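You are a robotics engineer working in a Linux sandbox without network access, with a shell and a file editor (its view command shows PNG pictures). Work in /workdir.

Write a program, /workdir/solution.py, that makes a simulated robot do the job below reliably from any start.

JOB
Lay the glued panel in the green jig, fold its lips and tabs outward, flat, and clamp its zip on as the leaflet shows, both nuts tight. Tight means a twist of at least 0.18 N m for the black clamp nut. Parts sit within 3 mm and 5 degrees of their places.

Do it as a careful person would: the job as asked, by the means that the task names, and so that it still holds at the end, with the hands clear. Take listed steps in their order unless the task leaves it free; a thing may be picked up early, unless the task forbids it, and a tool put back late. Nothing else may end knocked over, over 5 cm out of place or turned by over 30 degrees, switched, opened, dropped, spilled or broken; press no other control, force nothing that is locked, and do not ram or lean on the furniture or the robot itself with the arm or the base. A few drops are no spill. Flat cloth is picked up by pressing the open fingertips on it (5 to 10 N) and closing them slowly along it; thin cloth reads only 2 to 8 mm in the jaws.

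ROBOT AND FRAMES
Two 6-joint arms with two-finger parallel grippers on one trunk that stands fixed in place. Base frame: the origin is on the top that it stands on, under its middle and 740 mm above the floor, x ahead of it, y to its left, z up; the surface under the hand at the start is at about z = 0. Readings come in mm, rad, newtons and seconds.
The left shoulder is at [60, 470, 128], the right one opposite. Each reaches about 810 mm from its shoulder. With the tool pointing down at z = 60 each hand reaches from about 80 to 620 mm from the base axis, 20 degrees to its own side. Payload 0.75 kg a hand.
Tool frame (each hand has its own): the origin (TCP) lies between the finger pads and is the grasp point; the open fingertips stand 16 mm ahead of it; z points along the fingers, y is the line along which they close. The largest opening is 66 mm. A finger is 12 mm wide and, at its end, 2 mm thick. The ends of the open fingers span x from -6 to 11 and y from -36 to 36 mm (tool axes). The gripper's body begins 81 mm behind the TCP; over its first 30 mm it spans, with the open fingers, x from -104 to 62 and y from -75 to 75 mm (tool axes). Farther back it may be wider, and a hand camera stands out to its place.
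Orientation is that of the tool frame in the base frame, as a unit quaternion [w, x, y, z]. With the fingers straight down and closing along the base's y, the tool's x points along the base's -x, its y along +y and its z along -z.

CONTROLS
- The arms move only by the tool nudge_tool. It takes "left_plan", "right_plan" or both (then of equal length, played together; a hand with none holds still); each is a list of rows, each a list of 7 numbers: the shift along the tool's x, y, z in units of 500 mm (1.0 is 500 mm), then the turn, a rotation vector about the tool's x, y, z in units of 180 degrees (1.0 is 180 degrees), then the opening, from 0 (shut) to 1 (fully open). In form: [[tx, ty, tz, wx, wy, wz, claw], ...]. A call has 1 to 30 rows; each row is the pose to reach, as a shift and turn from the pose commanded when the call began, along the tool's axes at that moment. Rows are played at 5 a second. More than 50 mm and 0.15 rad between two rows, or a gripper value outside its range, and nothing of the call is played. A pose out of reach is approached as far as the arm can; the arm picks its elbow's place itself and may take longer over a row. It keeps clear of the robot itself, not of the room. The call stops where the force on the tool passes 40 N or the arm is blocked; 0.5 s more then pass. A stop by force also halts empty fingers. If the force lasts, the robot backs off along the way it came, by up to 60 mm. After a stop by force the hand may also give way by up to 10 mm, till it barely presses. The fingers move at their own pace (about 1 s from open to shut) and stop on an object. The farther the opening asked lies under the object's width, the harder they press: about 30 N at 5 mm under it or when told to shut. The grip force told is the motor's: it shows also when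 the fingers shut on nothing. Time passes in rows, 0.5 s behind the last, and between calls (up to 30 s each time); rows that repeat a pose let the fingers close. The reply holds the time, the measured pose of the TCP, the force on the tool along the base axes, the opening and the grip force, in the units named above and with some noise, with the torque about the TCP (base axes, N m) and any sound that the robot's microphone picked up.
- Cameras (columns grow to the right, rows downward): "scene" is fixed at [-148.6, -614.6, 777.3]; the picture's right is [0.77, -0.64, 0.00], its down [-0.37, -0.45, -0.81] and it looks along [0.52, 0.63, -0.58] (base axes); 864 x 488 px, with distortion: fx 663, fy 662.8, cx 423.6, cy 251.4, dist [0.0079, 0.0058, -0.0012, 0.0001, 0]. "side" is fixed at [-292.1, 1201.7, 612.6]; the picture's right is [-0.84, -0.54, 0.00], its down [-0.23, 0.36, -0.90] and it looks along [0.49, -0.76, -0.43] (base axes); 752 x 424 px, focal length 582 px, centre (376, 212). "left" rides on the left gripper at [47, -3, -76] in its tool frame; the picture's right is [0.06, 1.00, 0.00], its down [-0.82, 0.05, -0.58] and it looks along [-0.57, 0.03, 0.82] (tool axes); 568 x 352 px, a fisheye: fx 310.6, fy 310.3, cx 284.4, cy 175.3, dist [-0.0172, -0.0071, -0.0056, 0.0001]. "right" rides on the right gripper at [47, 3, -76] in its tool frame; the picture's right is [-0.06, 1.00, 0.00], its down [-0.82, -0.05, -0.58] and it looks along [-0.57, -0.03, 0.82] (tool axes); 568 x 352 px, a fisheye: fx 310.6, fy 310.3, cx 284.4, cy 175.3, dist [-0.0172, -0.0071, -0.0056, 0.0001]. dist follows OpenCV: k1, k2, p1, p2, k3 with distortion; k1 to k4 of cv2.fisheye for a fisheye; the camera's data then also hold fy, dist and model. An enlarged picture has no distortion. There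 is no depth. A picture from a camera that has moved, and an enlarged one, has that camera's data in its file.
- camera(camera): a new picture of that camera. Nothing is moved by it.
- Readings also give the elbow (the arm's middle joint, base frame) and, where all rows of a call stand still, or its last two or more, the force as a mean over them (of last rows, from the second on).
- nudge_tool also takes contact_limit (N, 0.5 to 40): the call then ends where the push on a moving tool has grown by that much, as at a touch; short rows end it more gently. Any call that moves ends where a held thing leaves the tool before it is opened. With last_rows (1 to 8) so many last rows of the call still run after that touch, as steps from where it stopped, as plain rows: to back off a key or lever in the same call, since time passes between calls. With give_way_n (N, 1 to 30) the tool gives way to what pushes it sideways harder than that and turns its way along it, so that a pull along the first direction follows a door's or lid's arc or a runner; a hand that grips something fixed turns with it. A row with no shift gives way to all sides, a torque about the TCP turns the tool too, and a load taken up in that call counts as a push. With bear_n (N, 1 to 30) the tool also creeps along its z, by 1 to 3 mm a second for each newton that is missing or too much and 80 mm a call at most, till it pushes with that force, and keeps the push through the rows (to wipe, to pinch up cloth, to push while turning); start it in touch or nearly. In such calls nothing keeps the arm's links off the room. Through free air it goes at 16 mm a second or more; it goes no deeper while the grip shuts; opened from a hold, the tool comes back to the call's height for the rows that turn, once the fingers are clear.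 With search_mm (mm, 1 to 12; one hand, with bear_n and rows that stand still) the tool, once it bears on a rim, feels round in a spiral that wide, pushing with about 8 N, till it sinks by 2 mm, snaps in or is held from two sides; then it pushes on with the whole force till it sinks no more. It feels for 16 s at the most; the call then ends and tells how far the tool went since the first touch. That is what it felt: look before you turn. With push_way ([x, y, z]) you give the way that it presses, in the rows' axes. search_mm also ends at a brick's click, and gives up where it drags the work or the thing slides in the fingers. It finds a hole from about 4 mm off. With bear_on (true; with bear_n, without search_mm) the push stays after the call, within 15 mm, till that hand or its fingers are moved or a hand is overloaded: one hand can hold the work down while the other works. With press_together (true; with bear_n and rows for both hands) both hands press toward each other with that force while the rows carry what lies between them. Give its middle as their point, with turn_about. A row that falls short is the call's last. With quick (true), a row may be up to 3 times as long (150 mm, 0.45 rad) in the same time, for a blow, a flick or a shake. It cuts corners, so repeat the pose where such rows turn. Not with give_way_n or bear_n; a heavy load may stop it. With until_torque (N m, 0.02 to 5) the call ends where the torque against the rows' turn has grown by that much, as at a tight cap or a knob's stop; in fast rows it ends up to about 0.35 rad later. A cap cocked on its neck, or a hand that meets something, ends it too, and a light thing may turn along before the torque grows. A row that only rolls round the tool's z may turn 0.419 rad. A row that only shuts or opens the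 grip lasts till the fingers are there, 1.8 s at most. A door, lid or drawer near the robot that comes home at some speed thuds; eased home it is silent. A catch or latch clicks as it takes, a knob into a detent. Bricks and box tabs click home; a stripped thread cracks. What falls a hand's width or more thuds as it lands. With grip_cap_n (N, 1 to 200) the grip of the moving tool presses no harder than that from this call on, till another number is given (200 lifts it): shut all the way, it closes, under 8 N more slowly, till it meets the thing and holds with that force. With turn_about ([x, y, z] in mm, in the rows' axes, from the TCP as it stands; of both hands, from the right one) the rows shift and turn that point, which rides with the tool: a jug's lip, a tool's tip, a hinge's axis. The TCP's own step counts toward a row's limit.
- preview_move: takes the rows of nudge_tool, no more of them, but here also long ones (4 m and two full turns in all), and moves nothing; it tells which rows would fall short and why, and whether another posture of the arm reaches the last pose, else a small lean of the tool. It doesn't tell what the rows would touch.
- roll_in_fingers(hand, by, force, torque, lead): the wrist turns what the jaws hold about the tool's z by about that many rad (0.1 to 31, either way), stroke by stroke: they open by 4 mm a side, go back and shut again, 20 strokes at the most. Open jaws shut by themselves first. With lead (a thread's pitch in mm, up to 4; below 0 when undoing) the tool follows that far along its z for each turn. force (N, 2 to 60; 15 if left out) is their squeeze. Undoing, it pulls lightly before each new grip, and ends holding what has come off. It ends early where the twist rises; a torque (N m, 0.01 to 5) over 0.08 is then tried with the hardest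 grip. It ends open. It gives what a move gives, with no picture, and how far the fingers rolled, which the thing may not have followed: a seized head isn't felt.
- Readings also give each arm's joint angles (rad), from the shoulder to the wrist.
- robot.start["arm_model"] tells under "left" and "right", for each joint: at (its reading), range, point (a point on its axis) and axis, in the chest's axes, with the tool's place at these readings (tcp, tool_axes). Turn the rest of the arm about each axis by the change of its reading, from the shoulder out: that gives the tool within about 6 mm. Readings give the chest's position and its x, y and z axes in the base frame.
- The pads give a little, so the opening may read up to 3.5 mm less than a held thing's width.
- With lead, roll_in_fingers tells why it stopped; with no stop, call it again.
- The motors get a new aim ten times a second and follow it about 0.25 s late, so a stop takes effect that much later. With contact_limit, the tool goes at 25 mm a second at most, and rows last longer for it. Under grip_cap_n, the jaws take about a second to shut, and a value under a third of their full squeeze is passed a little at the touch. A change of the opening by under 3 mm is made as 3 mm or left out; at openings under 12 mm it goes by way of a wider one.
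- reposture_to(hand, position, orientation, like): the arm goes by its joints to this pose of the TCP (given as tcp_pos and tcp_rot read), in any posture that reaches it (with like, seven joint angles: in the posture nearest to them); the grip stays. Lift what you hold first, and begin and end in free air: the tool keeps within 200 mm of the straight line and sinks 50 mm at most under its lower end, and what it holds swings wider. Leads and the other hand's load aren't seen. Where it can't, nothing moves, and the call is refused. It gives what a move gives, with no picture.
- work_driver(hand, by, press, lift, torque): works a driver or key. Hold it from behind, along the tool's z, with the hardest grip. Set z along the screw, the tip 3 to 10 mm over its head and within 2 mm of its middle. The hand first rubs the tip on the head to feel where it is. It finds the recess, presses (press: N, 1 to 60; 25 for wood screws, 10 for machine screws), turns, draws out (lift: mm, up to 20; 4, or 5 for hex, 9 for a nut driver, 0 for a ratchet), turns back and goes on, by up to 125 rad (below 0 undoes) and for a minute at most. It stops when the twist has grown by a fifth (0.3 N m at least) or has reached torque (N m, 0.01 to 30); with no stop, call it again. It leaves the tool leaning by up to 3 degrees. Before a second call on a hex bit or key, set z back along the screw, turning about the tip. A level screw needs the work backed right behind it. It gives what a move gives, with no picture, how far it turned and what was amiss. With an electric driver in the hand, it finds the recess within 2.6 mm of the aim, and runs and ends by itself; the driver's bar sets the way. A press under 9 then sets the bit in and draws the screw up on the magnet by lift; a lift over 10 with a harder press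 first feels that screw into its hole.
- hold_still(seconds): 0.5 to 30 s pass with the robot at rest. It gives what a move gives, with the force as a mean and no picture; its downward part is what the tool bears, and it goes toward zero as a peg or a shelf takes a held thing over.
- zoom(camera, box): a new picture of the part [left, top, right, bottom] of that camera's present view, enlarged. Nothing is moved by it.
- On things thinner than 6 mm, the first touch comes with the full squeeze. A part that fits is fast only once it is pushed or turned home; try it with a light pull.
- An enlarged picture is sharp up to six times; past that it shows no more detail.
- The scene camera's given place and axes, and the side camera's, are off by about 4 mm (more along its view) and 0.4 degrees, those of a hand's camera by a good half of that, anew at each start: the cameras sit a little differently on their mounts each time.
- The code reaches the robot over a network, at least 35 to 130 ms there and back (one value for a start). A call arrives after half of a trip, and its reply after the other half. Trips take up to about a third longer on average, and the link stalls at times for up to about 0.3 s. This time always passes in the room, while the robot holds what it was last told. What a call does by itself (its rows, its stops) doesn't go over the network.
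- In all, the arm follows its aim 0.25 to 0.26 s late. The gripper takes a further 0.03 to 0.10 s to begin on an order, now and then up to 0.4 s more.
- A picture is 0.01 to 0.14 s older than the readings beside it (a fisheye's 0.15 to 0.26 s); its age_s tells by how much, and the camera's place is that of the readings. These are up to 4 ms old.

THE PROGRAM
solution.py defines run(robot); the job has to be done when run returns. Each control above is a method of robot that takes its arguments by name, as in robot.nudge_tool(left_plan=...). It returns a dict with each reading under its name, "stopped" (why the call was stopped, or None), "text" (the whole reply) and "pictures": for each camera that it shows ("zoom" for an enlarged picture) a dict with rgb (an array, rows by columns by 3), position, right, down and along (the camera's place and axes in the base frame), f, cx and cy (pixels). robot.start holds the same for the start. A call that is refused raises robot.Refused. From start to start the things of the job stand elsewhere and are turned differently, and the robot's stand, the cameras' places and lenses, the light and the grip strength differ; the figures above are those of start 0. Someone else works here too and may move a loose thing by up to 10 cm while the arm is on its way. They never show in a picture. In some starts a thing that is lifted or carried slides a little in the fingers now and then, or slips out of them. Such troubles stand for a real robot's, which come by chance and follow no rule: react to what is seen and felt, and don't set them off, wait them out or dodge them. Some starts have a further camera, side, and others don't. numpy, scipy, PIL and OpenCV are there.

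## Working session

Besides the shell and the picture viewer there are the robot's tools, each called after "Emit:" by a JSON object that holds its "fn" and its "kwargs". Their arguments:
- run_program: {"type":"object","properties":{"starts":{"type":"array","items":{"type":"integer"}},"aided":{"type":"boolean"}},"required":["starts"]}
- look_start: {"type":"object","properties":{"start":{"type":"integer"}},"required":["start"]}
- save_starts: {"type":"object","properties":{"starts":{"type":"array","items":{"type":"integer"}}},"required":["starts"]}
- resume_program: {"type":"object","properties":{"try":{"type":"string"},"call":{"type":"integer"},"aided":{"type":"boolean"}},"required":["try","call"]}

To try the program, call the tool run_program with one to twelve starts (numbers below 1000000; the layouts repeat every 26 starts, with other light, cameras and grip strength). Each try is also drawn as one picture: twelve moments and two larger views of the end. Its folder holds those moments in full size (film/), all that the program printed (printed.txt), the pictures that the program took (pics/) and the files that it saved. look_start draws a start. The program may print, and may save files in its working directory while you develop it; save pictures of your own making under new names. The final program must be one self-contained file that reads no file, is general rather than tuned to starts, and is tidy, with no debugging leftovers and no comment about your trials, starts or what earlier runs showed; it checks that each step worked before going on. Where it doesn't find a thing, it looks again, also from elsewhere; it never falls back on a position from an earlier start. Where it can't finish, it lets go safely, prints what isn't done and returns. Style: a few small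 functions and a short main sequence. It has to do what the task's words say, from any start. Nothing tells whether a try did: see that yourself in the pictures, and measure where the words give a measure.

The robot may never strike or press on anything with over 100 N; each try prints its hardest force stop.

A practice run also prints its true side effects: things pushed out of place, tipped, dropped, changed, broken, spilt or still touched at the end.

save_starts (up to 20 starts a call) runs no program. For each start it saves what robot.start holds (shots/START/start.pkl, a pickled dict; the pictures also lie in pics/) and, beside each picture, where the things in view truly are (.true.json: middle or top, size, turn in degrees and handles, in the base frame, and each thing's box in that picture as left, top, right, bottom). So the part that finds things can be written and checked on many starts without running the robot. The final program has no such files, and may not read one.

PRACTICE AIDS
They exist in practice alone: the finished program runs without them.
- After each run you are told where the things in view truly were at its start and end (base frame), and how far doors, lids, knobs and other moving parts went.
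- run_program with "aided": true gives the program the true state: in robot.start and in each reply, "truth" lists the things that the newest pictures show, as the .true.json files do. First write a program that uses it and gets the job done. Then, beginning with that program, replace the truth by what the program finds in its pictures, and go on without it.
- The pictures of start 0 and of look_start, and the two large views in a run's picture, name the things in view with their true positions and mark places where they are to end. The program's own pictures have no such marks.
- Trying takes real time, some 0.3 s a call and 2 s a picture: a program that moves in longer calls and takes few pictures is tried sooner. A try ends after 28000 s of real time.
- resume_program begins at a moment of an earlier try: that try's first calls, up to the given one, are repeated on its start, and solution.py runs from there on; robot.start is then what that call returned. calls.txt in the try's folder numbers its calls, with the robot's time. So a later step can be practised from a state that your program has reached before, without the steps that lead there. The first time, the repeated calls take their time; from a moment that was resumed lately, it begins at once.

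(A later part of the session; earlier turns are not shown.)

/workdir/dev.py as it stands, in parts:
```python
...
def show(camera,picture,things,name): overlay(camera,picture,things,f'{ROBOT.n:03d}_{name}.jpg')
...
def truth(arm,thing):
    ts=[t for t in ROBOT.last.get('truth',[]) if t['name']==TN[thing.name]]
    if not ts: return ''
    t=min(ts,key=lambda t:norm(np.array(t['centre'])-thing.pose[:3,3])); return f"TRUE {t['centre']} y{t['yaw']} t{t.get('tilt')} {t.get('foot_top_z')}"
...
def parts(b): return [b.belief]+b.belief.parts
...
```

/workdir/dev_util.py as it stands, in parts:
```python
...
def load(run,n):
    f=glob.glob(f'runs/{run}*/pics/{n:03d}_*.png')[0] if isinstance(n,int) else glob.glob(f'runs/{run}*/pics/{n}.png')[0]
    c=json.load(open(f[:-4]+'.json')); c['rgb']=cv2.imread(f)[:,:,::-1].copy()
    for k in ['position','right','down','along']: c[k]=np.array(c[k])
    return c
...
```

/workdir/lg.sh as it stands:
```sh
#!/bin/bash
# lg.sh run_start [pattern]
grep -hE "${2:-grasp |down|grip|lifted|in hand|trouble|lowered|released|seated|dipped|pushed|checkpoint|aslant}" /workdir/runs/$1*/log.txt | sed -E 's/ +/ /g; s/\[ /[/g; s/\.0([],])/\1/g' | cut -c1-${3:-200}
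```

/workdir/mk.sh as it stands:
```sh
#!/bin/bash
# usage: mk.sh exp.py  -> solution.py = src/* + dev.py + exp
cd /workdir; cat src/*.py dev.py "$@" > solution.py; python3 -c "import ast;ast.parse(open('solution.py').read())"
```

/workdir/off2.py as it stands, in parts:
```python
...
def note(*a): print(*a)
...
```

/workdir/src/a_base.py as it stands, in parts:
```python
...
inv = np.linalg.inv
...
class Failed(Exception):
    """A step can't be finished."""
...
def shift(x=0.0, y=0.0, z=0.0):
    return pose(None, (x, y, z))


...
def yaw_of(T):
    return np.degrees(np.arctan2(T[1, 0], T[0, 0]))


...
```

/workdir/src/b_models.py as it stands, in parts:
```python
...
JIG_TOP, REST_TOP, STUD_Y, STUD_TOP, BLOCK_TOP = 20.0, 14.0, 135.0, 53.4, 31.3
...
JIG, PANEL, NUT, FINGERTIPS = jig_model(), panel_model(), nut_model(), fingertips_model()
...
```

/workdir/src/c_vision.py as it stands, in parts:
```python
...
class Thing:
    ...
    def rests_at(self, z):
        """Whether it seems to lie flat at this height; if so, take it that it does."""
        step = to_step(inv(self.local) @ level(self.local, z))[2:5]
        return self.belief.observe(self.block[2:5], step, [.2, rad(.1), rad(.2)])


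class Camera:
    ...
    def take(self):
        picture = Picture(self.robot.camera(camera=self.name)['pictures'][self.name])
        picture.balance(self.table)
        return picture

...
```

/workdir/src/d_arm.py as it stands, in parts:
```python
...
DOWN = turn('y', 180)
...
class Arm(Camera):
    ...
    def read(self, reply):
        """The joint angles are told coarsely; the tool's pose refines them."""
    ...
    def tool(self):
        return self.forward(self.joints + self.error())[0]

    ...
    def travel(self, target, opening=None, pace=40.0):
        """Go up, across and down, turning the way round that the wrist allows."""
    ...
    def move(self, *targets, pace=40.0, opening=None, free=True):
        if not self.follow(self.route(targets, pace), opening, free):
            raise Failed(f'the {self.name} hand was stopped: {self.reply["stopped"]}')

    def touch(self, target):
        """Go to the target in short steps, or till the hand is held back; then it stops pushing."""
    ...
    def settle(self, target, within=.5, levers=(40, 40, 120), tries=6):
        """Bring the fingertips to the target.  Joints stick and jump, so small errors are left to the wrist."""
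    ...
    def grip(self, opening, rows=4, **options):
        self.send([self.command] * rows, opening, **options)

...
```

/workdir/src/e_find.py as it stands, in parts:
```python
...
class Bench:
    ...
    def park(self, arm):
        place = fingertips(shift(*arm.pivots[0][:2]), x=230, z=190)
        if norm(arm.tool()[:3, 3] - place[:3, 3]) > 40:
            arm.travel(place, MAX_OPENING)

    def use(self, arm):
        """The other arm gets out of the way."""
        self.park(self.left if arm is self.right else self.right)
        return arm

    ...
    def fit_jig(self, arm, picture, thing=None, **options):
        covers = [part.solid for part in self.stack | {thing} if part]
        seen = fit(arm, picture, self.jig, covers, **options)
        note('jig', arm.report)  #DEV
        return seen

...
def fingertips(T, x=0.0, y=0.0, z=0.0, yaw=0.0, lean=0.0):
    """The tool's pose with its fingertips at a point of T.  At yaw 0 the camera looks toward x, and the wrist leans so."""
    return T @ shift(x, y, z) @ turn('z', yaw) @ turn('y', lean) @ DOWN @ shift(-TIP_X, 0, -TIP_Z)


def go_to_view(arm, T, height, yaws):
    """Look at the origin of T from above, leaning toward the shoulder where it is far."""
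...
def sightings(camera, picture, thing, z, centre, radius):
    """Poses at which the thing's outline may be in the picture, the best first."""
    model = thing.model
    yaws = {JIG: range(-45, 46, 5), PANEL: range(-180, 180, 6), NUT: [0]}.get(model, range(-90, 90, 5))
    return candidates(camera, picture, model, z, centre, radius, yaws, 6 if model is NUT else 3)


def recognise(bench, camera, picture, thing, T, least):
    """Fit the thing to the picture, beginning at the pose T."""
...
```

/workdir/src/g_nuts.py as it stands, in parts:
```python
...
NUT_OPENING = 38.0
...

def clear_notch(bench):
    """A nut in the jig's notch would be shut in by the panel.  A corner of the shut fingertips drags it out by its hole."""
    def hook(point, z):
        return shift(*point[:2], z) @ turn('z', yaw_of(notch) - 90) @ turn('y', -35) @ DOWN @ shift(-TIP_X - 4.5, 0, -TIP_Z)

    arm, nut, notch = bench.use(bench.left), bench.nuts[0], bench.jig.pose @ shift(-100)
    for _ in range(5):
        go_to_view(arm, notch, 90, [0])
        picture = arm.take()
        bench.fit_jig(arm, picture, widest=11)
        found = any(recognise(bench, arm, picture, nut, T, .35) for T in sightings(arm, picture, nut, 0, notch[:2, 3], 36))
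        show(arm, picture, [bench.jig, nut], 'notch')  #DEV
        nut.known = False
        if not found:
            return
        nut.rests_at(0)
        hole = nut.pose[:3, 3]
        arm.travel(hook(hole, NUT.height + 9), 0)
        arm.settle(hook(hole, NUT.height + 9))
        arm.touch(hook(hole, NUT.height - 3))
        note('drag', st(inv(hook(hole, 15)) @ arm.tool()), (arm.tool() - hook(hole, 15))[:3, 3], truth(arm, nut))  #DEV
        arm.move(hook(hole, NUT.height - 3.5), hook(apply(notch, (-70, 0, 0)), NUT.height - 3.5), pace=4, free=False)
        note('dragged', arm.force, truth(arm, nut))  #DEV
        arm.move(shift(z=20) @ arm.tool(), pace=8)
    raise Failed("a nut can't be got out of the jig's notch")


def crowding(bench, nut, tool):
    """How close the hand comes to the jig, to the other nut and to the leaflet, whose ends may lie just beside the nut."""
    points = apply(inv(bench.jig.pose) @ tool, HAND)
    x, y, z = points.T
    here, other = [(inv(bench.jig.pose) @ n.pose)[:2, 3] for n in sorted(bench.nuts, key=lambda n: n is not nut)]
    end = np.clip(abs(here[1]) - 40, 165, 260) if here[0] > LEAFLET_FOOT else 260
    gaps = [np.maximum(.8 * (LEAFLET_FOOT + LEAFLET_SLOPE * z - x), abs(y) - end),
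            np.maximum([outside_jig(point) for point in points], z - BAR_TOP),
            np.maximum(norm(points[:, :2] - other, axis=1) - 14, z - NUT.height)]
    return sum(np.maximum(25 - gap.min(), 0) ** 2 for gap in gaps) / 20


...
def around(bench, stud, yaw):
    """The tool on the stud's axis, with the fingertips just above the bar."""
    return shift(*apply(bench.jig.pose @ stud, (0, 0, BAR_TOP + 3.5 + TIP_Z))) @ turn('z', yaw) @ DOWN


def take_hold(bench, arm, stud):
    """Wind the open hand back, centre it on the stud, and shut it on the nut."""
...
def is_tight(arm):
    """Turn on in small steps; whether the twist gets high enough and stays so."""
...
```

```bash
cd /workdir; cat > e10.py <<'E'
def finish(b,steps):
    arm=b.left; stud=shift(y=STUD_Y)
    if not steps:
        start = around(b, stud, yaw_of(arm.tool() @ DOWN))
        arm.travel(shift(z=20) @ start, NUT_OPENING); arm.move(start, pace=4, opening=NUT_OPENING)
        take_hold(b, arm, stud); note('RECHECK'); is_tight(arm); arm.grip(NUT_OPENING,3); arm.move(shift(z=30) @ arm.tool(), pace=8); b.park(arm)
    b.robot.camera(camera='scene'); note('FINISH', [s[0] for s in steps])
    if steps: import builtins; builtins.print('NOT DONE',steps[0][0])
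E
./mk.sh e10.py
```

```text
(no output)
```

Emit:
{"fn": "run_program", "kwargs": {"starts": [57,58,60,61,63,64], "aided": true}}

```text
start 57: the program ran to its end; ended at 824 s after 449 calls; force stops 0; side effects: none; picture: runs/058_start57/film.png
truly, at the start (base frame, mm): glued purse panel middle [342.0, 429.0, 15.0], turned -94.0 degrees; black zip middle [313.0, -144.0, 17.0], turned 21.0 degrees; white stiffener frame middle [336.0, -205.0, 15.0], turned 21.0 degrees; red press pad middle [438.0, 115.0, 17.0], turned -90.0 degrees; press bar middle [502.0, 115.0, 18.0], turned -90.0 degrees; black clamp nut middle [460.0, 392.0, 8.0], turned -108.0 degrees; black clamp nut middle [464.0, 472.0, 8.0], turned 59.0 degrees; letter e type middle [388.0, -467.0, 20.0], turned -90.0 degrees; letter r type middle [388.0, -511.0, 20.0], turned 90.0 degrees; letter t type middle [442.0, -489.0, 20.0], turned -90.0 degrees; letter m type middle [442.0, -533.0, 20.0], turned -90.0 degrees; slotted plate middle [370.0, -365.0, 17.0], turned 0.0 degrees; type board middle [415.0, -555.0, 5.0], turned -90.0 degrees; plate rest middle [370.0, -365.0, 7.0], turned -90.0 degrees; leaflet middle [609.0, -555.0, 133.0], turned -90.0 degrees; upper window lip middle [379.0, 427.0, 19.0], turned to 68.0 degrees (shut 0.0, open 110.0)
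truly, at the end (base frame, mm): glued purse panel middle [305.0, 114.0, 21.0], turned -90.0 degrees; black zip middle [335.0, 115.0, 25.0], turned -90.0 degrees; white stiffener frame middle [334.0, 115.0, 24.0], turned 90.0 degrees; red press pad middle [336.0, 115.0, 28.0], turned -90.0 degrees; press bar middle [336.0, 115.0, 36.0], turned -90.0 degrees; black clamp nut middle [335.0, -20.0, 47.0], turned -102.0 degrees; black clamp nut middle [335.0, 250.0, 47.0], turned -66.0 degrees; letter e type middle [388.0, -467.0, 20.0], turned -90.0 degrees; letter r type middle [388.0, -511.0, 20.0], turned 90.0 degrees; panel rest middle [342.0, 429.0, 7.0], turned -94.0 degrees; slotted plate middle [370.0, -365.0, 17.0], turned 0.0 degrees; plate rest middle [370.0, -365.0, 7.0], turned -90.0 degrees; letter t type middle [442.0, -489.0, 20.0], turned -90.0 degrees; letter m type middle [442.0, -533.0, 20.0], turned -90.0 degrees; type board middle [415.0, -555.0, 5.0], turned -90.0 degrees; leaflet middle [609.0, -555.0, 133.0], turned -90.0 degrees
truly, parts that move: upper window lip turns from 0 (shut) to 110 (open) degrees: 68 at the start, -0 to 68 on the way, -0 at the end; lower window lip turns from 0 (shut) to 110 (open) degrees: 68 at the start, -0 to 68 on the way, -0 at the end; second end tab turns from 0 (shut) to 110 (open) degrees: 68 at the start, -0 to 68 on the way, -0 at the end; first end tab turns from 0 (shut) to 110 (open) degrees: 68 at the start, -0 to 68 on the way, -0 at the end

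start 58: the program ran to its end; ended at 775 s after 428 calls; force stops 0; side effects: none; picture: runs/058_start58/film.png
truly, at the start (base frame, mm): glued purse panel middle [276.0, 423.0, 15.0], turned -104.0 degrees; black zip middle [324.0, -134.0, 17.0], turned 25.0 degrees; white stiffener frame middle [351.0, -194.0, 15.0], turned 25.0 degrees; red press pad middle [438.0, 115.0, 17.0], turned -90.0 degrees; press bar middle [502.0, 115.0, 18.0], turned -90.0 degrees; black clamp nut middle [444.0, 322.0, 8.0], turned -79.0 degrees; black clamp nut middle [447.0, 408.0, 8.0], turned 74.0 degrees; letter e type middle [388.0, -467.0, 20.0], turned -90.0 degrees; letter r type middle [388.0, -511.0, 20.0], turned 90.0 degrees; letter t type middle [442.0, -489.0, 20.0], turned -90.0 degrees; letter m type middle [442.0, -533.0, 20.0], turned -90.0 degrees; slotted plate middle [370.0, -365.0, 17.0], turned 0.0 degrees; type board middle [415.0, -555.0, 5.0], turned -90.0 degrees; plate rest middle [370.0, -365.0, 7.0], turned -90.0 degrees; leaflet middle [609.0, -555.0, 133.0], turned -90.0 degrees; upper window lip middle [312.0, 414.0, 19.0], turned to 68.0 degrees (shut 0.0, open 110.0)
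truly, at the end (base frame, mm): glued purse panel middle [305.0, 115.0, 21.0], turned -90.0 degrees; black zip middle [335.0, 114.0, 25.0], turned -90.0 degrees; white stiffener frame middle [335.0, 114.0, 24.0], turned 90.0 degrees; red press pad middle [336.0, 115.0, 28.0], turned -90.0 degrees; press bar middle [335.0, 115.0, 36.0], turned -90.0 degrees; black clamp nut middle [335.0, 250.0, 47.0], turned -152.0 degrees; black clamp nut middle [336.0, -20.0, 47.0], turned -59.0 degrees; panel rest middle [276.0, 423.0, 7.0], turned -104.0 degrees; letter e type middle [388.0, -467.0, 20.0], turned -90.0 degrees; letter r type middle [388.0, -511.0, 20.0], turned 90.0 degrees; slotted plate middle [370.0, -365.0, 17.0], turned 0.0 degrees; plate rest middle [370.0, -365.0, 7.0], turned -90.0 degrees; letter t type middle [442.0, -489.0, 20.0], turned -90.0 degrees; letter m type middle [442.0, -533.0, 20.0], turned -90.0 degrees; type board middle [415.0, -555.0, 5.0], turned -90.0 degrees; leaflet middle [609.0, -555.0, 133.0], turned -90.0 degrees
truly, parts that move: upper window lip turns from 0 (shut) to 110 (open) degrees: 68 at the start, -0 to 68 on the way, -0 at the end; lower window lip turns from 0 (shut) to 110 (open) degrees: 68 at the start, -0 to 68 on the way, -0 at the end; second end tab turns from 0 (shut) to 110 (open) degrees: 68 at the start, -0 to 68 on the way, -0 at the end; first end tab turns from 0 (shut) to 110 (open) degrees: 68 at the start, -0 to 68 on the way, -0 at the end

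start 60: the program ran to its end; ended at 977 s after 530 calls; force stops 1, the hardest at 42 N; side effects: none; picture: runs/058_start60/film.png
truly, at the start (base frame, mm): glued purse panel middle [287.0, 515.0, 15.0], turned -101.0 degrees; black zip middle [397.0, -34.0, 17.0], turned -19.0 degrees; white stiffener frame middle [375.0, -96.0, 15.0], turned -19.0 degrees; red press pad middle [438.0, 215.0, 17.0], turned -90.0 degrees; press bar middle [502.0, 215.0, 18.0], turned -90.0 degrees; black clamp nut middle [479.0, 526.0, 8.0], turned 110.0 degrees; black clamp nut middle [248.0, 236.0, 8.0], turned -157.0 degrees; letter m type middle [442.0, -433.0, 20.0], turned -90.0 degrees; letter r type middle [388.0, -411.0, 20.0], turned 90.0 degrees; type board middle [415.0, -455.0, 5.0], turned -90.0 degrees; letter t type middle [442.0, -389.0, 20.0], turned -90.0 degrees; letter e type middle [388.0, -367.0, 20.0], turned -90.0 degrees; leaflet middle [609.0, -455.0, 133.0], turned -90.0 degrees; slotted plate middle [370.0, -265.0, 17.0], turned 0.0 degrees; plate rest middle [370.0, -265.0, 7.0], turned -90.0 degrees; upper window lip middle [324.0, 508.0, 19.0], turned to 68.0 degrees (shut 0.0, open 110.0)
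truly, at the end (base frame, mm): glued purse panel middle [306.0, 215.0, 21.0], turned -90.0 degrees; black zip middle [335.0, 216.0, 25.0], turned -90.0 degrees; white stiffener frame middle [335.0, 214.0, 24.0], turned -90.0 degrees; red press pad middle [335.0, 214.0, 28.0], turned -90.0 degrees; press bar middle [336.0, 214.0, 36.0], turned -90.0 degrees; black clamp nut middle [336.0, 350.0, 47.0], turned 16.0 degrees; black clamp nut middle [335.0, 80.0, 47.0], turned -175.0 degrees; lower window lip middle [328.0, 215.0, 22.0], turned to -0.0 degrees (shut 0.0, open 110.0); upper window lip middle [344.0, 215.0, 22.0], turned to -0.0 degrees (shut 0.0, open 110.0); panel rest middle [287.0, 515.0, 7.0], turned -101.0 degrees; bar rest middle [477.0, 215.0, 7.0], turned -90.0 degrees; letter r type middle [388.0, -411.0, 20.0], turned 90.0 degrees; letter e type middle [388.0, -367.0, 20.0], turned -90.0 degrees; type board middle [415.0, -455.0, 5.0], turned -90.0 degrees; letter m type middle [442.0, -433.0, 20.0], turned -90.0 degrees; letter t type middle [442.0, -389.0, 20.0], turned -90.0 degrees
truly, parts that move: upper window lip turns from 0 (shut) to 110 (open) degrees: 68 at the start, -0 to 68 on the way, -0 at the end; lower window lip turns from 0 (shut) to 110 (open) degrees: 68 at the start, -0 to 68 on the way, -0 at the end; second end tab turns from 0 (shut) to 110 (open) degrees: 68 at the start, -0 to 68 on the way, -0 at the end; first end tab turns from 0 (shut) to 110 (open) degrees: 68 at the start, -0 to 68 on the way, -0 at the end
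FAILED Failed('the left hand was stopped: stopped in row 9 (left hand): the force on the tool passed its limit at 42 N (the readings are from after the stop); the commanded pose is now the measured one')

start 61: the program ran to its end; ended at 852 s after 474 calls; force stops 0; side effects: none; picture: runs/058_start61/film.png
truly, at the start (base frame, mm): glued purse panel middle [311.0, 412.0, 15.0], turned -90.0 degrees; black zip middle [287.0, -105.0, 17.0], turned -15.0 degrees; white stiffener frame middle [270.0, -169.0, 15.0], turned -15.0 degrees; red press pad middle [430.0, 105.0, 17.0], turned -92.0 degrees; press bar middle [494.0, 103.0, 18.0], turned -92.0 degrees; black clamp nut middle [470.0, 441.0, 8.0], turned -74.0 degrees; black clamp nut middle [102.0, 273.0, 8.0], turned 130.0 degrees; letter e type middle [388.0, -467.0, 20.0], turned -90.0 degrees; letter r type middle [388.0, -511.0, 20.0], turned 90.0 degrees; letter t type middle [442.0, -489.0, 20.0], turned -90.0 degrees; letter m type middle [442.0, -533.0, 20.0], turned -90.0 degrees; slotted plate middle [370.0, -365.0, 17.0], turned 0.0 degrees; type board middle [415.0, -555.0, 5.0], turned -90.0 degrees; plate rest middle [370.0, -365.0, 7.0], turned -90.0 degrees; leaflet middle [609.0, -555.0, 133.0], turned -90.0 degrees; upper window lip middle [348.0, 413.0, 19.0], turned to 68.0 degrees (shut 0.0, open 110.0)
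truly, at the end (base frame, mm): glued purse panel middle [305.0, 114.0, 21.0], turned -90.0 degrees; black zip middle [336.0, 114.0, 25.0], turned -90.0 degrees; white stiffener frame middle [337.0, 116.0, 24.0], turned -90.0 degrees; red press pad middle [336.0, 114.0, 28.0], turned -90.0 degrees; press bar middle [335.0, 114.0, 36.0], turned -90.0 degrees; black clamp nut middle [336.0, 250.0, 47.0], turned -114.0 degrees; black clamp nut middle [336.0, -20.0, 47.0], turned 126.0 degrees; letter e type middle [388.0, -467.0, 20.0], turned -90.0 degrees; panel rest middle [311.0, 412.0, 7.0], turned -90.0 degrees; letter r type middle [388.0, -511.0, 20.0], turned 90.0 degrees; slotted plate middle [370.0, -365.0, 17.0], turned 0.0 degrees; plate rest middle [370.0, -365.0, 7.0], turned -90.0 degrees; letter t type middle [442.0, -489.0, 20.0], turned -90.0 degrees; letter m type middle [442.0, -533.0, 20.0], turned -90.0 degrees; type board middle [415.0, -555.0, 5.0], turned -90.0 degrees; leaflet middle [609.0, -555.0, 133.0], turned -90.0 degrees
truly, parts that move: upper window lip turns from 0 (shut) to 110 (open) degrees: 68 at the start, -0 to 68 on the way, -0 at the end; lower window lip turns from 0 (shut) to 110 (open) degrees: 68 at the start, -0 to 68 on the way, -0 at the end; first end tab turns from 0 (shut) to 110 (open) degrees: 68 at the start, -0 to 68 on the way, -0 at the end; second end tab turns from 0 (shut) to 110 (open) degrees: 68 at the start, -0 to 68 on the way, -0 at the end

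start 63: the program ran to its end; ended at 797 s after 430 calls; force stops 0; side effects: none; picture: runs/058_start63/film.png
truly, at the start (base frame, mm): glued purse panel middle [269.0, 401.0, 15.0], turned -95.0 degrees; black zip middle [369.0, -98.0, 17.0], turned -1.0 degrees; white stiffener frame middle [367.0, -164.0, 15.0], turned -1.0 degrees; red press pad middle [432.0, 113.0, 17.0], turned -86.0 degrees; press bar middle [495.0, 117.0, 18.0], turned -86.0 degrees; black clamp nut middle [383.0, 353.0, 8.0], turned -92.0 degrees; black clamp nut middle [433.0, 264.0, 8.0], turned -112.0 degrees; letter e type middle [388.0, -467.0, 20.0], turned -90.0 degrees; letter r type middle [388.0, -511.0, 20.0], turned 90.0 degrees; letter t type middle [442.0, -489.0, 20.0], turned -90.0 degrees; letter m type middle [442.0, -533.0, 20.0], turned -90.0 degrees; slotted plate middle [370.0, -365.0, 17.0], turned 0.0 degrees; type board middle [415.0, -555.0, 5.0], turned -90.0 degrees; second end tab middle [293.0, 313.0, 18.0], turned to 68.0 degrees (shut 0.0, open 110.0); plate rest middle [370.0, -365.0, 7.0], turned -90.0 degrees; upper window lip middle [306.0, 399.0, 19.0], turned to 68.0 degrees (shut 0.0, open 110.0)
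truly, at the end (base frame, mm): glued purse panel middle [305.0, 114.0, 21.0], turned -90.0 degrees; black zip middle [336.0, 114.0, 25.0], turned -90.0 degrees; white stiffener frame middle [337.0, 115.0, 24.0], turned 90.0 degrees; red press pad middle [336.0, 114.0, 28.0], turned -90.0 degrees; press bar middle [336.0, 114.0, 36.0], turned -90.0 degrees; black clamp nut middle [336.0, 250.0, 47.0], turned -147.0 degrees; black clamp nut middle [335.0, -20.0, 47.0], turned -113.0 degrees; letter e type middle [388.0, -467.0, 20.0], turned -90.0 degrees; letter r type middle [388.0, -511.0, 20.0], turned 90.0 degrees; panel rest middle [269.0, 401.0, 7.0], turned -95.0 degrees; slotted plate middle [370.0, -365.0, 17.0], turned 0.0 degrees; letter t type middle [442.0, -489.0, 20.0], turned -90.0 degrees; plate rest middle [370.0, -365.0, 7.0], turned -90.0 degrees; letter m type middle [442.0, -533.0, 20.0], turned -90.0 degrees; type board middle [415.0, -555.0, 5.0], turned -90.0 degrees; leaflet middle [609.0, -555.0, 133.0], turned -90.0 degrees
truly, parts that move: second end tab turns from 0 (shut) to 110 (open) degrees: 68 at the start, -0 to 68 on the way, -0 at the end; upper window lip turns from 0 (shut) to 110 (open) degrees: 68 at the start, -0 to 68 on the way, -0 at the end; lower window lip turns from 0 (shut) to 110 (open) degrees: 68 at the start, -0 to 68 on the way, -0 at the end; first end tab turns from 0 (shut) to 110 (open) degrees: 68 at the start, -0 to 68 on the way, -0 at the end

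start 64: the program ran to its end; ended at 834 s after 479 calls; force stops 0; side effects: none; picture: runs/058_start64/film.png
truly, at the start (base frame, mm): glued purse panel middle [262.0, 402.0, 15.0], turned -81.0 degrees; black zip middle [270.0, -143.0, 17.0], turned -25.0 degrees; white stiffener frame middle [241.0, -202.0, 15.0], turned -25.0 degrees; red press pad middle [431.0, 112.0, 17.0], turned -89.0 degrees; press bar middle [495.0, 114.0, 18.0], turned -89.0 degrees; black clamp nut middle [432.0, 310.0, 8.0], turned -48.0 degrees; black clamp nut middle [522.0, 421.0, 8.0], turned 77.0 degrees; zip rest middle [255.0, -172.0, 7.0], turned -115.0 degrees; upper window lip middle [298.0, 407.0, 19.0], turned to 68.0 degrees (shut 0.0, open 110.0); lower window lip middle [285.0, 405.0, 19.0], turned to 68.0 degrees (shut 0.0, open 110.0); bar rest middle [463.0, 113.0, 7.0], turned -89.0 degrees; second end tab middle [305.0, 322.0, 18.0], turned to 68.0 degrees (shut 0.0, open 110.0); panel rest middle [262.0, 402.0, 7.0], turned -81.0 degrees; leaflet middle [631.0, 148.0, 133.0], turned -90.0 degrees; slotted plate middle [370.0, -365.0, 17.0], turned 0.0 degrees; plate rest middle [370.0, -365.0, 7.0], turned -90.0 degrees
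truly, at the end (base frame, mm): glued purse panel middle [304.0, 114.0, 21.0], turned -90.0 degrees; black zip middle [336.0, 114.0, 25.0], turned -90.0 degrees; white stiffener frame middle [335.0, 114.0, 24.0], turned -90.0 degrees; red press pad middle [336.0, 114.0, 28.0], turned -90.0 degrees; press bar middle [335.0, 115.0, 36.0], turned -90.0 degrees; black clamp nut middle [335.0, 250.0, 47.0], turned -158.0 degrees; black clamp nut middle [336.0, -20.0, 47.0], turned 93.0 degrees; letter e type middle [388.0, -467.0, 20.0], turned -90.0 degrees; letter r type middle [388.0, -511.0, 20.0], turned 90.0 degrees; panel rest middle [262.0, 402.0, 7.0], turned -81.0 degrees; slotted plate middle [370.0, -365.0, 17.0], turned 0.0 degrees; plate rest middle [370.0, -365.0, 7.0], turned -90.0 degrees; letter t type middle [442.0, -489.0, 20.0], turned -90.0 degrees; letter m type middle [442.0, -533.0, 20.0], turned -90.0 degrees; type board middle [415.0, -555.0, 5.0], turned -90.0 degrees; leaflet middle [609.0, -555.0, 133.0], turned -90.0 degrees
truly, parts that move: upper window lip turns from 0 (shut) to 110 (open) degrees: 68 at the start, -0 to 68 on the way, -0 at the end; lower window lip turns from 0 (shut) to 110 (open) degrees: 68 at the start, -0 to 68 on the way, -0 at the end; second end tab turns from 0 (shut) to 110 (open) degrees: 68 at the start, -0 to 68 on the way, -0 at the end; first end tab turns from 0 (shut) to 110 (open) degrees: 68 at the start, -0 to 68 on the way, -0 at the end
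```

```bash
cd /workdir; for s in 57 58 60 61 63 64; do echo == $s; ./lg.sh 058_start$s 'trouble|setback|twists|seated. (frame|pad)' 150; done; ./lg.sh 058_start60 'stroke|RECH|File|grasp nut|over stud' 200 | tail -32
```

```text
== 57
[170] seated? frame [-1.28 -0.67 -0.68 -0.05 2.79 -0.06] TRUE [334, 114, 24] y90.0 t0 [24, 25]
[205] seated? pad [0.15 -0.24 -1.56 -0.07 -0.28 -0.21] TRUE [335, 115, 28] y-90.0 t0 [25, 31]
[336] twists [0, 0, 0, 0.07, 0.21, 0.28, 0.32, 0.43, 0.41]
[426] twists [0, 0, 0, 0.22, 0.31, 0.32, 0.3, 0.32, 0.37, 0.38, 0.4]
[445] twists [0, 0, 0, 0.03, 0.04, 0.15, 0.15, 0.31, 0.45, 0.46]
== 58
[167] seated? frame [-0.91 -1.06 -0.77 0.08 2.76 0.01] TRUE [335, 114, 24] y90.0 t0 [24, 25]
[202] seated? pad [0.04 -0.43 -1.54 0.05 -0.57 -0.04] TRUE [336, 115, 28] y-90.0 t0 [25, 31]
[323] twists [0, 0, 0, 0.09, 0.27, 0.34, 0.41, 0.44]
[410] twists [0, 0, 0, 0.17, 0.25, 0.27, 0.32, 0.28, 0.37, 0.4, 0.42]
[424] twists [0, 0, 0, 0.42, 0.44, 0.47]
== 60
[98] setback a nut can't be got out of the jig's notch
[298] seated? frame [0.07 -1.18 -0.76 0.04 2.84 0.07] TRUE [335, 214, 24] y-90.0 t0 [24, 25]
[329] seated? pad [0.58 -0.95 -1.63 -0.11 -0.57 -0.11] TRUE [335, 214, 28] y-90.0 t0 [25, 31]
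[452] twists [0, 0, 0, 0.18, 0.32, 0.25, 0.4, 0.37, 0.41]
[524] twists [0, 0, 0, 0.2, 0.21, 0.29, 0.28, 0.27, 0.29, 0.41, 0.38, 0.4]
== 61
[186] seated? frame [0.48 0.52 -0.84 0.09 3.14 0.11] TRUE [336, 116, 24] y-90.0 t0 [24, 25]
[222] seated? pad [0.79 -1.2 -1.57 0.04 -0.5 0.01] TRUE [336, 114, 28] y-90.0 t0 [25, 31]
[242] trouble the left hand was stopped: stopped in row 6 (left hand): the held thing left the tool; the commanded pose is now the measured one 0.0 TR
[368] twists [0, 0, 0, 0.19, 0.3, 0.3, 0.3, 0.34, 0.33, 0.4, 0.43]
[454] twists [0, 0, 0, 0.24, 0.33, 0.35, 0.36, 0.4, 0.41]
[470] twists [0, 0, 0, 0.06, 0.1, 0.15, 0.25, 0.33, 0.38, 0.46]
== 63
[181] seated? frame [-1.37 -0.31 -0.85 -0.08 2.7 0.07] TRUE [334, 115, 24] y90.0 t0 [24, 25]
[213] seated? pad [0.81 -1.12 -1.63 -0.03 -0.63 -0.09] TRUE [336, 114, 28] y-90.0 t0 [25, 31]
[333] twists [0, 0, 0, 0.2, 0.33, 0.35, 0.42, 0.42]
[412] twists [0, 0, 0, 0.23, 0.26, 0.25, 0.28, 0.33, 0.32, 0.38, 0.39, 0.41]
[426] twists [0, 0, 0, 0.35, 0.39, 0.41]
== 64
[181] seated? frame [1.84 1.03 1.65 1.07 2.4 -0.36] TRUE [338, 116, 27] y-90.0 t1 [24, 30]
[208] seated? frame [-0.43 -1.26 -0.74 -0.04 2.93 0.34] TRUE [335, 114, 24] y-90.0 t0 [24, 25]
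[246] seated? pad [-0.29 -0.17 -0.61 -0.06 0.19 0.33] TRUE [336, 114, 28] y-90.0 t0 [25, 31]
[368] twists [0, 0, 0, 0.19, 0.24, 0.31, 0.34, 0.41, 0.43]
[458] twists [0, 0, 0, 0.17, 0.19, 0.19, 0.21, 0.26, 0.3, 0.3, 0.35, 0.34, 0.35, 0.39, 0.43]
[475] twists [0, 0, 0, 0.24, 0.4, 0.44, 0.46]
[364] over stud [1.16 -0.24 44.87 -0.06 -0.24 -0.02] [-0.1 1.4 -2.8] TRUE [336, 214, 50] y-90.0 t0 [45, 54]
[384] grasp nut 45 0 0.24986832794454908
[409] over stud [0.96 134.72 45. -0.14 -0.23 66.56] [-0.3 0.7 -2.9] TRUE [335, 350, 53] y43.0 t0 [46, 61]
[414] stroke -2.38 [0.48 -0.22 60.05] 25.1 [6.2 -2.3 0. ] 0.05 False
[418] stroke -2.39 [0.7 0.08 59.68] 25.1 [5.7 -3.7 0.3] 0.03 False
[422] stroke -2.4 [0.26 -0.28 59.27] 25.1 [0.6 -0.6 -3.8] 0.1 False
[426] stroke -2.39 [0.52 -0.29 59.6 ] 25.1 [-1.4 0. -5.1] 0.06 False
[430] stroke -2.4 [0. -0.4 59.09] 25.1 [4.6 -2.7 0. ] 0.04 False
[434] stroke -2.39 [0.01 -0.38 58.93] 25.4 [-1.9 0.5 -3.6] 0.08 False
[438] stroke -2.39 [-0.88 -0.7 58.71] 25.1 [0.6 -2.2 -0.2] 0.12 False
[442] stroke -2.37 [0.53 -0.03 58.75] 25.1 [5.9 -1.2 -2.9] 0.09 False
[452] stroke 1.83 [0.4 1.4 59.11] 25.1 [0.2 1. -0.3] 0.41 True
[456] grasp nut -60 0 0.09104349223967359
[481] over stud [0.49 -135.51 44.6 -0.06 0.08 34.71] [6.3 -9.8 1.1] TRUE [336, 80, 54] y-148.0 t0 [47, 62]
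[486] stroke -2.39 [0.56 0.04 58.8 ] 27.0 [2.2 -5.4 0.8] 0.01 False
[491] stroke -2.4 [0.68 0.02 59.18] 26.5 [1.2 -1.1 0.6] 0.07 False
[495] stroke -2.39 [0.38 0.24 58.91] 25.9 [5.3 -6.7 0.3] 0.04 False
[499] stroke -2.4 [-0.1 0.31 59. ] 25.1 [2.2 -3.5 -0.2] 0.04 False
[503] stroke -2.39 [0.12 0.16 59.09] 25.1 [2.7 -2.8 -0.1] 0.03 False
[507] stroke -2.39 [-0.11 0.3 59.16] 25.1 [1.2 -3. 0.4] 0.01 False
[511] stroke -2.39 [0.38 0.01 59.1 ] 25.1 [2.4 -4.9 0.4] 0.01 False
[524] stroke -2.53 [0.56 -0.09 59.73] 25.1 [0.8 -0.9 0.1] 0.4 True
 File "solution.py", line 1451, in run
 File "solution.py", line 1444, in main
 File "solution.py", line 1399, in run
 File "solution.py", line 1481, in finish
 File "solution.py", line 712, in move
```

```bash
cd /workdir; ./lg.sh 058_start60 'drag|recognise nut|setback' 200 | head -50; python3 - <<'E'
import pickle,numpy as np
D=pickle.load(open('runs/058_start60/rec.pkl','rb'))
for i,(k,kw,r) in enumerate(D['calls'],1):
    if i>=523:
        p=kw.get('left_plan')
        print(i,k,len(p) if p else '',round(p[-1][6]*66,1) if p else '',r.get('t'),r.get('left_tcp_pos'),r.get('left_gripper_width'),r.get('left_contact_force'),r.get('left_joint angles'),r.get('stopped'))
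E
```

```text
[25] recognise nut left 0.1 16/24 e5/12 s-0.03 True [248.03 235.36 -2.46 -0. -0. -0. ]
[37] drag [1.86 0.81 1.33 -0.27 -0.09 -0.06] [0.8 0.76 -2.16] TRUE [248, 236, 8] y-157.0 t0 [0, 15]
[38] dragged [7.4 -6.5 -1.5] TRUE [242, 238, 8] y-150.0 t0 [0, 15]
[41] recognise nut left 0.1 11/24 e6/12 s-0.03 True [241.29 236.78 -2.25 0. 0. 0. ]
[50] drag [1.39 2. 1.5 -0.31 -0.35 -0.07] [2. 0.28 -2.03] TRUE [243, 238, 8] y-150.0 t0 [0, 15]
[51] dragged [7.9 -5.6 -2.2] TRUE [238, 235, 8] y-147.0 t0 [0, 15]
[54] recognise nut left 0.0 11/24 e5/12 s-0.00 True [236.95 234.1 -0.35 -0. -0. -0. ]
[63] drag [-3. 3.19 3.08 -0.48 -1.09 -0.13] [3.19 -4.23 -0.8 ] TRUE [239, 233, 9] y-149.0 t11 [-2, 19]
[64] dragged [5. -7. -4.5] TRUE [233, 234, 8] y-142.0 t0 [0, 15]
[67] recognise nut left 0.0 11/24 e4/12 s-0.01 True [234.09 234.21 -0.92 -0. -0. -0. ]
[79] drag [-4.2 3.87 2.39 -0.71 -1.17 0.38] [3.87 -4.8 0.46] TRUE [236, 229, 8] y-142.0 t1 [0, 15]
[80] dragged [7.6 -5.1 -2.7] TRUE [224, 228, 8] y-144.0 t0 [0, 15]
[83] recognise nut left 0.0 22/24 e12/12 s0.00 True [222.77 226.81 0.39 -0. -0. -0. ]
[96] drag [0.44 0.14 2.1 -0.09 -0.37 -0.49] [0.14 -0.84 -1.98] TRUE [224, 227, 8] y-144.0 t0 [0, 15]
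[97] dragged [6.7 -6.2 -1.8] TRUE [198, 219, 8] y-145.0 t0 [0, 15]
[98] setback a nut can't be got out of the jig's notch
[104] recognise nut left 0.1 13/13 e7/7 s0.02 True [196.71 217.87 1.93 0. 0. 0. ]
[118] drag [-2.12 2.91 3.58 -0.65 -0.96 0.32] [2.92 -3.79 -1.71] TRUE [199, 217, 9] y-144.0 t10 [-2, 19]
[119] dragged [6.8 -6.4 -2.2] TRUE [198, 217, 8] y-146.0 t0 [0, 15]
[122] recognise nut left 0.0 15/15 e9/9 s0.01 True [196.9 215.8 0.9 0. 0. 0. ]
[134] drag [0.28 -0.17 2.17 0.15 -0.31 -0.03] [-0.17 -1.01 -1.93] TRUE [197, 216, 8] y-146.0 t1 [0, 15]
[135] dragged [6. -5.7 -1.3] TRUE [192, 215, 8] y-148.0 t0 [0, 15]
[138] recognise nut left 0.3 10/10 e4/4 s0.02 True [190.86 213.93 1.46 0. -0. 0. ]
[151] drag [0.21 0.27 1.91 -0.33 -0.48 -0.17] [0.27 -0.92 -1.68] TRUE [192, 215, 8] y-148.0 t1 [0, 15]
[152] dragged [7.9 -6.7 -0.1] TRUE [171, 215, 10] y-149.0 t27 [-5, 25]
[378] recognise nut scene 1.6 24/24 e12/12 s-0.37 True [175.56 217.78 -1.18 -0. 0. -0. ]
[378] recognise nut scene 2.1 24/24 e12/12 s-0.42 True [479.31 527.99 0.35 -0. 0. -0. ]
[378] recognise nut scene 0.5 7/24 e4/12 s-0.06 False [666. 393. 0. -0. -0. -0.]
[378] recognise nut scene 0.4 8/24 e3/12 s0.02 False [736. 55. 0. -0. 0. 0.]
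[378] recognise nut scene 0.1 3/15 e0/7 s0.00 False [-83. 54. -0. -0. -0. 0.]
[378] recognise nut scene 0.0 5/12 e5/6 s0.01 False [214. -240. 0. 0. -0. -0.]
[380] recognise nut left 0.0 24/24 e12/12 s0.01 True [174.96 215.44 -0.32 -0. -0. -0. ]
[382] recognise nut scene 2.1 24/24 e12/12 s-0.41 True [479.35 527.97 0.37 -0. 0. 0. ]
[382] recognise nut scene 0.5 6/24 e4/12 s-0.06 False [666. 393. 0. -0. -0. -0.]
[382] recognise nut scene 0.3 10/24 e4/12 s0.01 False [735. 55. 0. -0. -0. 0.]
[382] recognise nut scene 0.1 3/15 e0/7 s0.00 False [-83. 54. -0. -0. -0. 0.]
[382] recognise nut scene 0.0 5/12 e5/6 s0.01 False [214. -240. -0. 0. -0. -0.]
[384] recognise nut left 0.0 24/24 e12/12 s-0.01 True [479.89 525.33 -0.42 -0. -0. -0. ]
[456] recognise nut left 0.0 24/24 e12/12 s-0.00 True [174.82 215.42 0.01 -0. -0. -0. ]
523 nudge_tool 1 0.0 958.3 [335.3, 79.8, 60.1] 25.1 [0.8, -0.4, 1.1] [0.944, 0.494, 0.0, 1.431, 0.033, 1.21, -2.496] None
524 nudge_tool 1 0.0 959.0 [335.4, 79.8, 60.1] 25.1 [0.8, -0.9, 0.1] [0.944, 0.494, 0.0, 1.431, 0.033, 1.21, -2.531] None
525 nudge_tool 3 38.0 960.4 [335.5, 79.9, 60.0] 38.1 [1.2, -1.2, 2.1] [0.944, 0.494, 0.0, 1.431, 0.03, 1.21, -2.55] None
526 nudge_tool 7 38.0 962.3 [329.8, 80.7, 95.6] 38.1 [-4.1, 7.4, -3.5] [0.951, 0.436, 0.0, 1.403, 0.033, 1.285, -2.55] None
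527 nudge_tool 30 66.0 968.9 [292.1, 388.0, 186.0] 65.9 [8.7, -4.1, 2.8] [0.307, -0.365, 0.0, 2.082, 0.04, 1.422, -0.4] None
528 nudge_tool 11 66.0 971.7 [283.8, 465.1, 204.5] 65.9 [-1.2, 0.5, -0.3] [-0.024, -0.443, 0.0, 2.082, 0.051, 1.506, -0.049] None
529 nudge_tool 10 38.0 974.3 [333.7, 342.9, 86.3] 38.1 [-2.2, 1.9, 0.4] [0.41, -0.08, 0.0, 2.161, 0.044, 1.04, 0.389] None
530 nudge_tool 10 38.0 976.8 [333.2, 340.5, 71.3] 38.1 [0.3, -0.3, 6.0] [0.417, -0.054, 0.0, 2.185, 0.047, 0.986, 0.4] stopped in row 9 (left hand): the force on the tool passed its limit at 42 N (the readings are from after the stop); the commanded pose is now the measured one
```

```bash
cd /workdir; python3 - <<'E'
import pickle
D=pickle.load(open('runs/058_start60/rec.pkl','rb'))
print(D['calls'][413][2]['left_tcp_pos'],D['calls'][413][2]['left_joint angles'])
def sub(f,a,b):
    s=open(f).read(); assert s.count(a)==1,(f,a,s.count(a)); open(f,'w').write(s.replace(a,b))
s=open('src/g_nuts.py').read()
a=s.index('def clear_notch'); b=s.index('def crowding')
s=s[:a]+'''def slide_out(arm, top, distance):
    """Shut fingertips press on a nut's top, behind its middle lest it tip, and slide it along -x."""
    def at(x, z):
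        return fingertips(top, x=7 + x, z=z, yaw=-90)

    arm.travel(at(0, 9), 0)
    arm.settle(at(0, 9))
    arm.touch(at(0, -2))
    note('drag', (arm.tool() - at(0, 0))[:3, 3], arm.force, truth(arm, arm.belief.parts[-5]))  #DEV
    arm.move(at(0, -4), at(-distance, -4), pace=4, free=False)
    note('dragged', (arm.tool() - at(-distance, 0))[:3, 3], arm.force, [t for t in ROBOT.last['truth'] if 'nut' in t['name']][:2])  #DEV
    arm.move(shift(z=20) @ arm.tool(), pace=8)


def clear_notch(bench):
    """A nut in the jig's notch would be shut in by the panel."""
    arm, nut, notch = bench.use(bench.left), bench.nuts[0], bench.jig.pose @ shift(-100)
    for _ in range(5):
        go_to_view(arm, notch, 90, [0])
        picture = arm.take()
        bench.fit_jig(arm, picture, widest=11)
        found = any(recognise(bench, arm, picture, nut, T, .35) for T in sightings(arm, picture, nut, 0, notch[:2, 3], 36))
        show(arm, picture, [bench.jig, nut], 'notch')  #DEV
        nut.known = False
        if not found:
            return
        nut.rests_at(0)
        x, y, _ = (inv(notch) @ nut.pose)[:3, 3]
        slide_out(arm, notch @ shift(x, y, NUT.height), x + 60)
    raise Failed("a nut can't be got out of the jig's notch")


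'''+s[b:]
open('src/g_nuts.py','w').write(s)
sub('src/g_nuts.py',"truth(arm, arm.belief.parts[-5])","''")
sub('src/g_nuts.py',"[t for t in ROBOT.last['truth'] if 'nut' in t['name']][:2]","[(t['centre'], t.get('tilt')) for t in ROBOT.last.get('truth', []) if 'nut' in t['name']]")
sub('src/g_nuts.py',"""        arm.travel(shift(z=20) @ start, NUT_OPENING)
""","""        arm.travel(shift(z=25) @ start, NUT_OPENING)
        arm.settle(shift(z=25) @ start, within=1.2)
""")
E
cat > e11.py <<'E'
LAST=2
E
./mk.sh e11.py
```

```text
[335.1, 349.0, 60.5] [0.4, -0.024, 0.0, 2.196, 0.028, 0.967, -2.381]
```

Emit:
{"fn": "run_program", "kwargs": {"starts": [60,86,112], "aided": true}}

```text
start 60: the program ran to its end; ended at 95 s after 45 calls; force stops 0; side effects: none; picture: runs/059_start60/film.png
truly, at the start (base frame, mm): glued purse panel middle [287.0, 515.0, 15.0], turned -101.0 degrees; black zip middle [397.0, -34.0, 17.0], turned -19.0 degrees; white stiffener frame middle [375.0, -96.0, 15.0], turned -19.0 degrees; red press pad middle [438.0, 215.0, 17.0], turned -90.0 degrees; press bar middle [502.0, 215.0, 18.0], turned -90.0 degrees; black clamp nut middle [479.0, 526.0, 8.0], turned 110.0 degrees; black clamp nut middle [248.0, 236.0, 8.0], turned -157.0 degrees; letter m type middle [442.0, -433.0, 20.0], turned -90.0 degrees; letter r type middle [388.0, -411.0, 20.0], turned 90.0 degrees; type board middle [415.0, -455.0, 5.0], turned -90.0 degrees; letter t type middle [442.0, -389.0, 20.0], turned -90.0 degrees; letter e type middle [388.0, -367.0, 20.0], turned -90.0 degrees; leaflet middle [609.0, -455.0, 133.0], turned -90.0 degrees; slotted plate middle [370.0, -265.0, 17.0], turned 0.0 degrees; plate rest middle [370.0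, -265.0, 7.0], turned -90.0 degrees; upper window lip middle [324.0, 508.0, 19.0], turned to 68.0 degrees (shut 0.0, open 110.0)
truly, at the end (base frame, mm): glued purse panel middle [287.0, 515.0, 15.0], turned -101.0 degrees; black zip middle [397.0, -34.0, 17.0], turned -19.0 degrees; white stiffener frame middle [375.0, -96.0, 15.0], turned -19.0 degrees; red press pad middle [438.0, 215.0, 17.0], turned -90.0 degrees; press bar middle [502.0, 215.0, 18.0], turned -90.0 degrees; black clamp nut middle [479.0, 526.0, 8.0], turned 110.0 degrees; black clamp nut middle [177.0, 234.0, 8.0], turned -157.0 degrees; lower window lip middle [311.0, 511.0, 19.0], turned to 68.0 degrees (shut 0.0, open 110.0); upper window lip middle [324.0, 508.0, 19.0], turned to 68.0 degrees (shut 0.0, open 110.0); panel rest middle [287.0, 515.0, 7.0], turned -101.0 degrees; letter r type middle [388.0, -411.0, 20.0], turned 90.0 degrees; letter e type middle [388.0, -367.0, 20.0], turned -90.0 degrees; type board middle [415.0, -455.0, 5.0], turned -90.0 degrees; letter m type middle [442.0, -433.0, 20.0], turned -90.0 degrees; letter t type middle [442.0, -389.0, 20.0], turned -90.0 degrees; slotted plate middle [370.0, -265.0, 17.0], turned 0.0 degrees
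truly, parts that move: upper window lip turns from 0 (shut) to 110 (open) degrees: 68 at the start, 68 to 68 on the way, 68 at the end; lower window lip turns from 0 (shut) to 110 (open) degrees: 68 at the start, 68 to 68 on the way, 68 at the end; second end tab turns from 0 (shut) to 110 (open) degrees: 68 at the start, 68 to 68 on the way, 68 at the end

start 86: the program ran to its end; ended at 96 s after 45 calls; force stops 0; side effects: none; picture: runs/059_start86/film.png
truly, at the start (base frame, mm): glued purse panel middle [287.0, 515.0, 15.0], turned -101.0 degrees; black zip middle [397.0, -34.0, 17.0], turned -19.0 degrees; white stiffener frame middle [375.0, -96.0, 15.0], turned -19.0 degrees; red press pad middle [438.0, 215.0, 17.0], turned -90.0 degrees; press bar middle [502.0, 215.0, 18.0], turned -90.0 degrees; black clamp nut middle [479.0, 526.0, 8.0], turned 110.0 degrees; black clamp nut middle [248.0, 236.0, 8.0], turned -157.0 degrees; letter m type middle [442.0, -433.0, 20.0], turned -90.0 degrees; letter r type middle [388.0, -411.0, 20.0], turned 90.0 degrees; type board middle [415.0, -455.0, 5.0], turned -90.0 degrees; letter t type middle [442.0, -389.0, 20.0], turned -90.0 degrees; letter e type middle [388.0, -367.0, 20.0], turned -90.0 degrees; leaflet middle [609.0, -455.0, 133.0], turned -90.0 degrees; slotted plate middle [370.0, -265.0, 17.0], turned 0.0 degrees; plate rest middle [370.0, -265.0, 7.0], turned -90.0 degrees; upper window lip middle [324.0, 508.0, 19.0], turned to 68.0 degrees (shut 0.0, open 110.0)
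truly, at the end (base frame, mm): glued purse panel middle [287.0, 515.0, 15.0], turned -101.0 degrees; black zip middle [397.0, -34.0, 17.0], turned -19.0 degrees; white stiffener frame middle [375.0, -96.0, 15.0], turned -19.0 degrees; red press pad middle [438.0, 215.0, 17.0], turned -90.0 degrees; press bar middle [502.0, 215.0, 18.0], turned -90.0 degrees; black clamp nut middle [479.0, 526.0, 8.0], turned 110.0 degrees; black clamp nut middle [180.0, 232.0, 8.0], turned -158.0 degrees; lower window lip middle [311.0, 511.0, 19.0], turned to 68.0 degrees (shut 0.0, open 110.0); upper window lip middle [324.0, 508.0, 19.0], turned to 68.0 degrees (shut 0.0, open 110.0); panel rest middle [287.0, 515.0, 7.0], turned -101.0 degrees; letter r type middle [388.0, -411.0, 20.0], turned 90.0 degrees; letter e type middle [388.0, -367.0, 20.0], turned -90.0 degrees; type board middle [415.0, -455.0, 5.0], turned -90.0 degrees; letter m type middle [442.0, -433.0, 20.0], turned -90.0 degrees; letter t type middle [442.0, -389.0, 20.0], turned -90.0 degrees; slotted plate middle [370.0, -265.0, 17.0], turned 0.0 degrees
truly, parts that move: upper window lip turns from 0 (shut) to 110 (open) degrees: 68 at the start, 68 to 68 on the way, 68 at the end; lower window lip turns from 0 (shut) to 110 (open) degrees: 68 at the start, 68 to 68 on the way, 68 at the end; second end tab turns from 0 (shut) to 110 (open) degrees: 68 at the start, 68 to 68 on the way, 68 at the end

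start 112: the program ran to its end; ended at 99 s after 45 calls; force stops 0; side effects: none; picture: runs/059_start112/film.png
truly, at the start (base frame, mm): glued purse panel middle [287.0, 515.0, 15.0], turned -101.0 degrees; black zip middle [397.0, -34.0, 17.0], turned -19.0 degrees; white stiffener frame middle [375.0, -96.0, 15.0], turned -19.0 degrees; red press pad middle [438.0, 215.0, 17.0], turned -90.0 degrees; press bar middle [502.0, 215.0, 18.0], turned -90.0 degrees; black clamp nut middle [479.0, 526.0, 8.0], turned 110.0 degrees; black clamp nut middle [248.0, 236.0, 8.0], turned -157.0 degrees; letter m type middle [442.0, -433.0, 20.0], turned -90.0 degrees; letter r type middle [388.0, -411.0, 20.0], turned 90.0 degrees; type board middle [415.0, -455.0, 5.0], turned -90.0 degrees; letter t type middle [442.0, -389.0, 20.0], turned -90.0 degrees; letter e type middle [388.0, -367.0, 20.0], turned -90.0 degrees; leaflet middle [609.0, -455.0, 133.0], turned -90.0 degrees; slotted plate middle [370.0, -265.0, 17.0], turned 0.0 degrees; plate rest middle [370.0, -265.0, 7.0], turned -90.0 degrees; lower window lip middle [311.0, 511.0, 19.0], turned to 68.0 degrees (shut 0.0, open 110.0)
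truly, at the end (base frame, mm): glued purse panel middle [287.0, 515.0, 15.0], turned -101.0 degrees; black zip middle [397.0, -34.0, 17.0], turned -19.0 degrees; white stiffener frame middle [375.0, -96.0, 15.0], turned -19.0 degrees; red press pad middle [438.0, 215.0, 17.0], turned -90.0 degrees; press bar middle [502.0, 215.0, 18.0], turned -90.0 degrees; black clamp nut middle [479.0, 526.0, 8.0], turned 110.0 degrees; black clamp nut middle [182.0, 232.0, 8.0], turned -156.0 degrees; lower window lip middle [311.0, 511.0, 19.0], turned to 68.0 degrees (shut 0.0, open 110.0); upper window lip middle [324.0, 508.0, 19.0], turned to 68.0 degrees (shut 0.0, open 110.0); panel rest middle [287.0, 515.0, 7.0], turned -101.0 degrees; letter r type middle [388.0, -411.0, 20.0], turned 90.0 degrees; letter e type middle [388.0, -367.0, 20.0], turned -90.0 degrees; type board middle [415.0, -455.0, 5.0], turned -90.0 degrees; letter m type middle [442.0, -433.0, 20.0], turned -90.0 degrees; letter t type middle [442.0, -389.0, 20.0], turned -90.0 degrees; slotted plate middle [370.0, -265.0, 17.0], turned 0.0 degrees
truly, parts that move: lower window lip turns from 0 (shut) to 110 (open) degrees: 68 at the start, 68 to 68 on the way, 68 at the end; upper window lip turns from 0 (shut) to 110 (open) degrees: 68 at the start, 68 to 68 on the way, 68 at the end; second end tab turns from 0 (shut) to 110 (open) degrees: 68 at the start, 68 to 68 on the way, 68 at the end
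```

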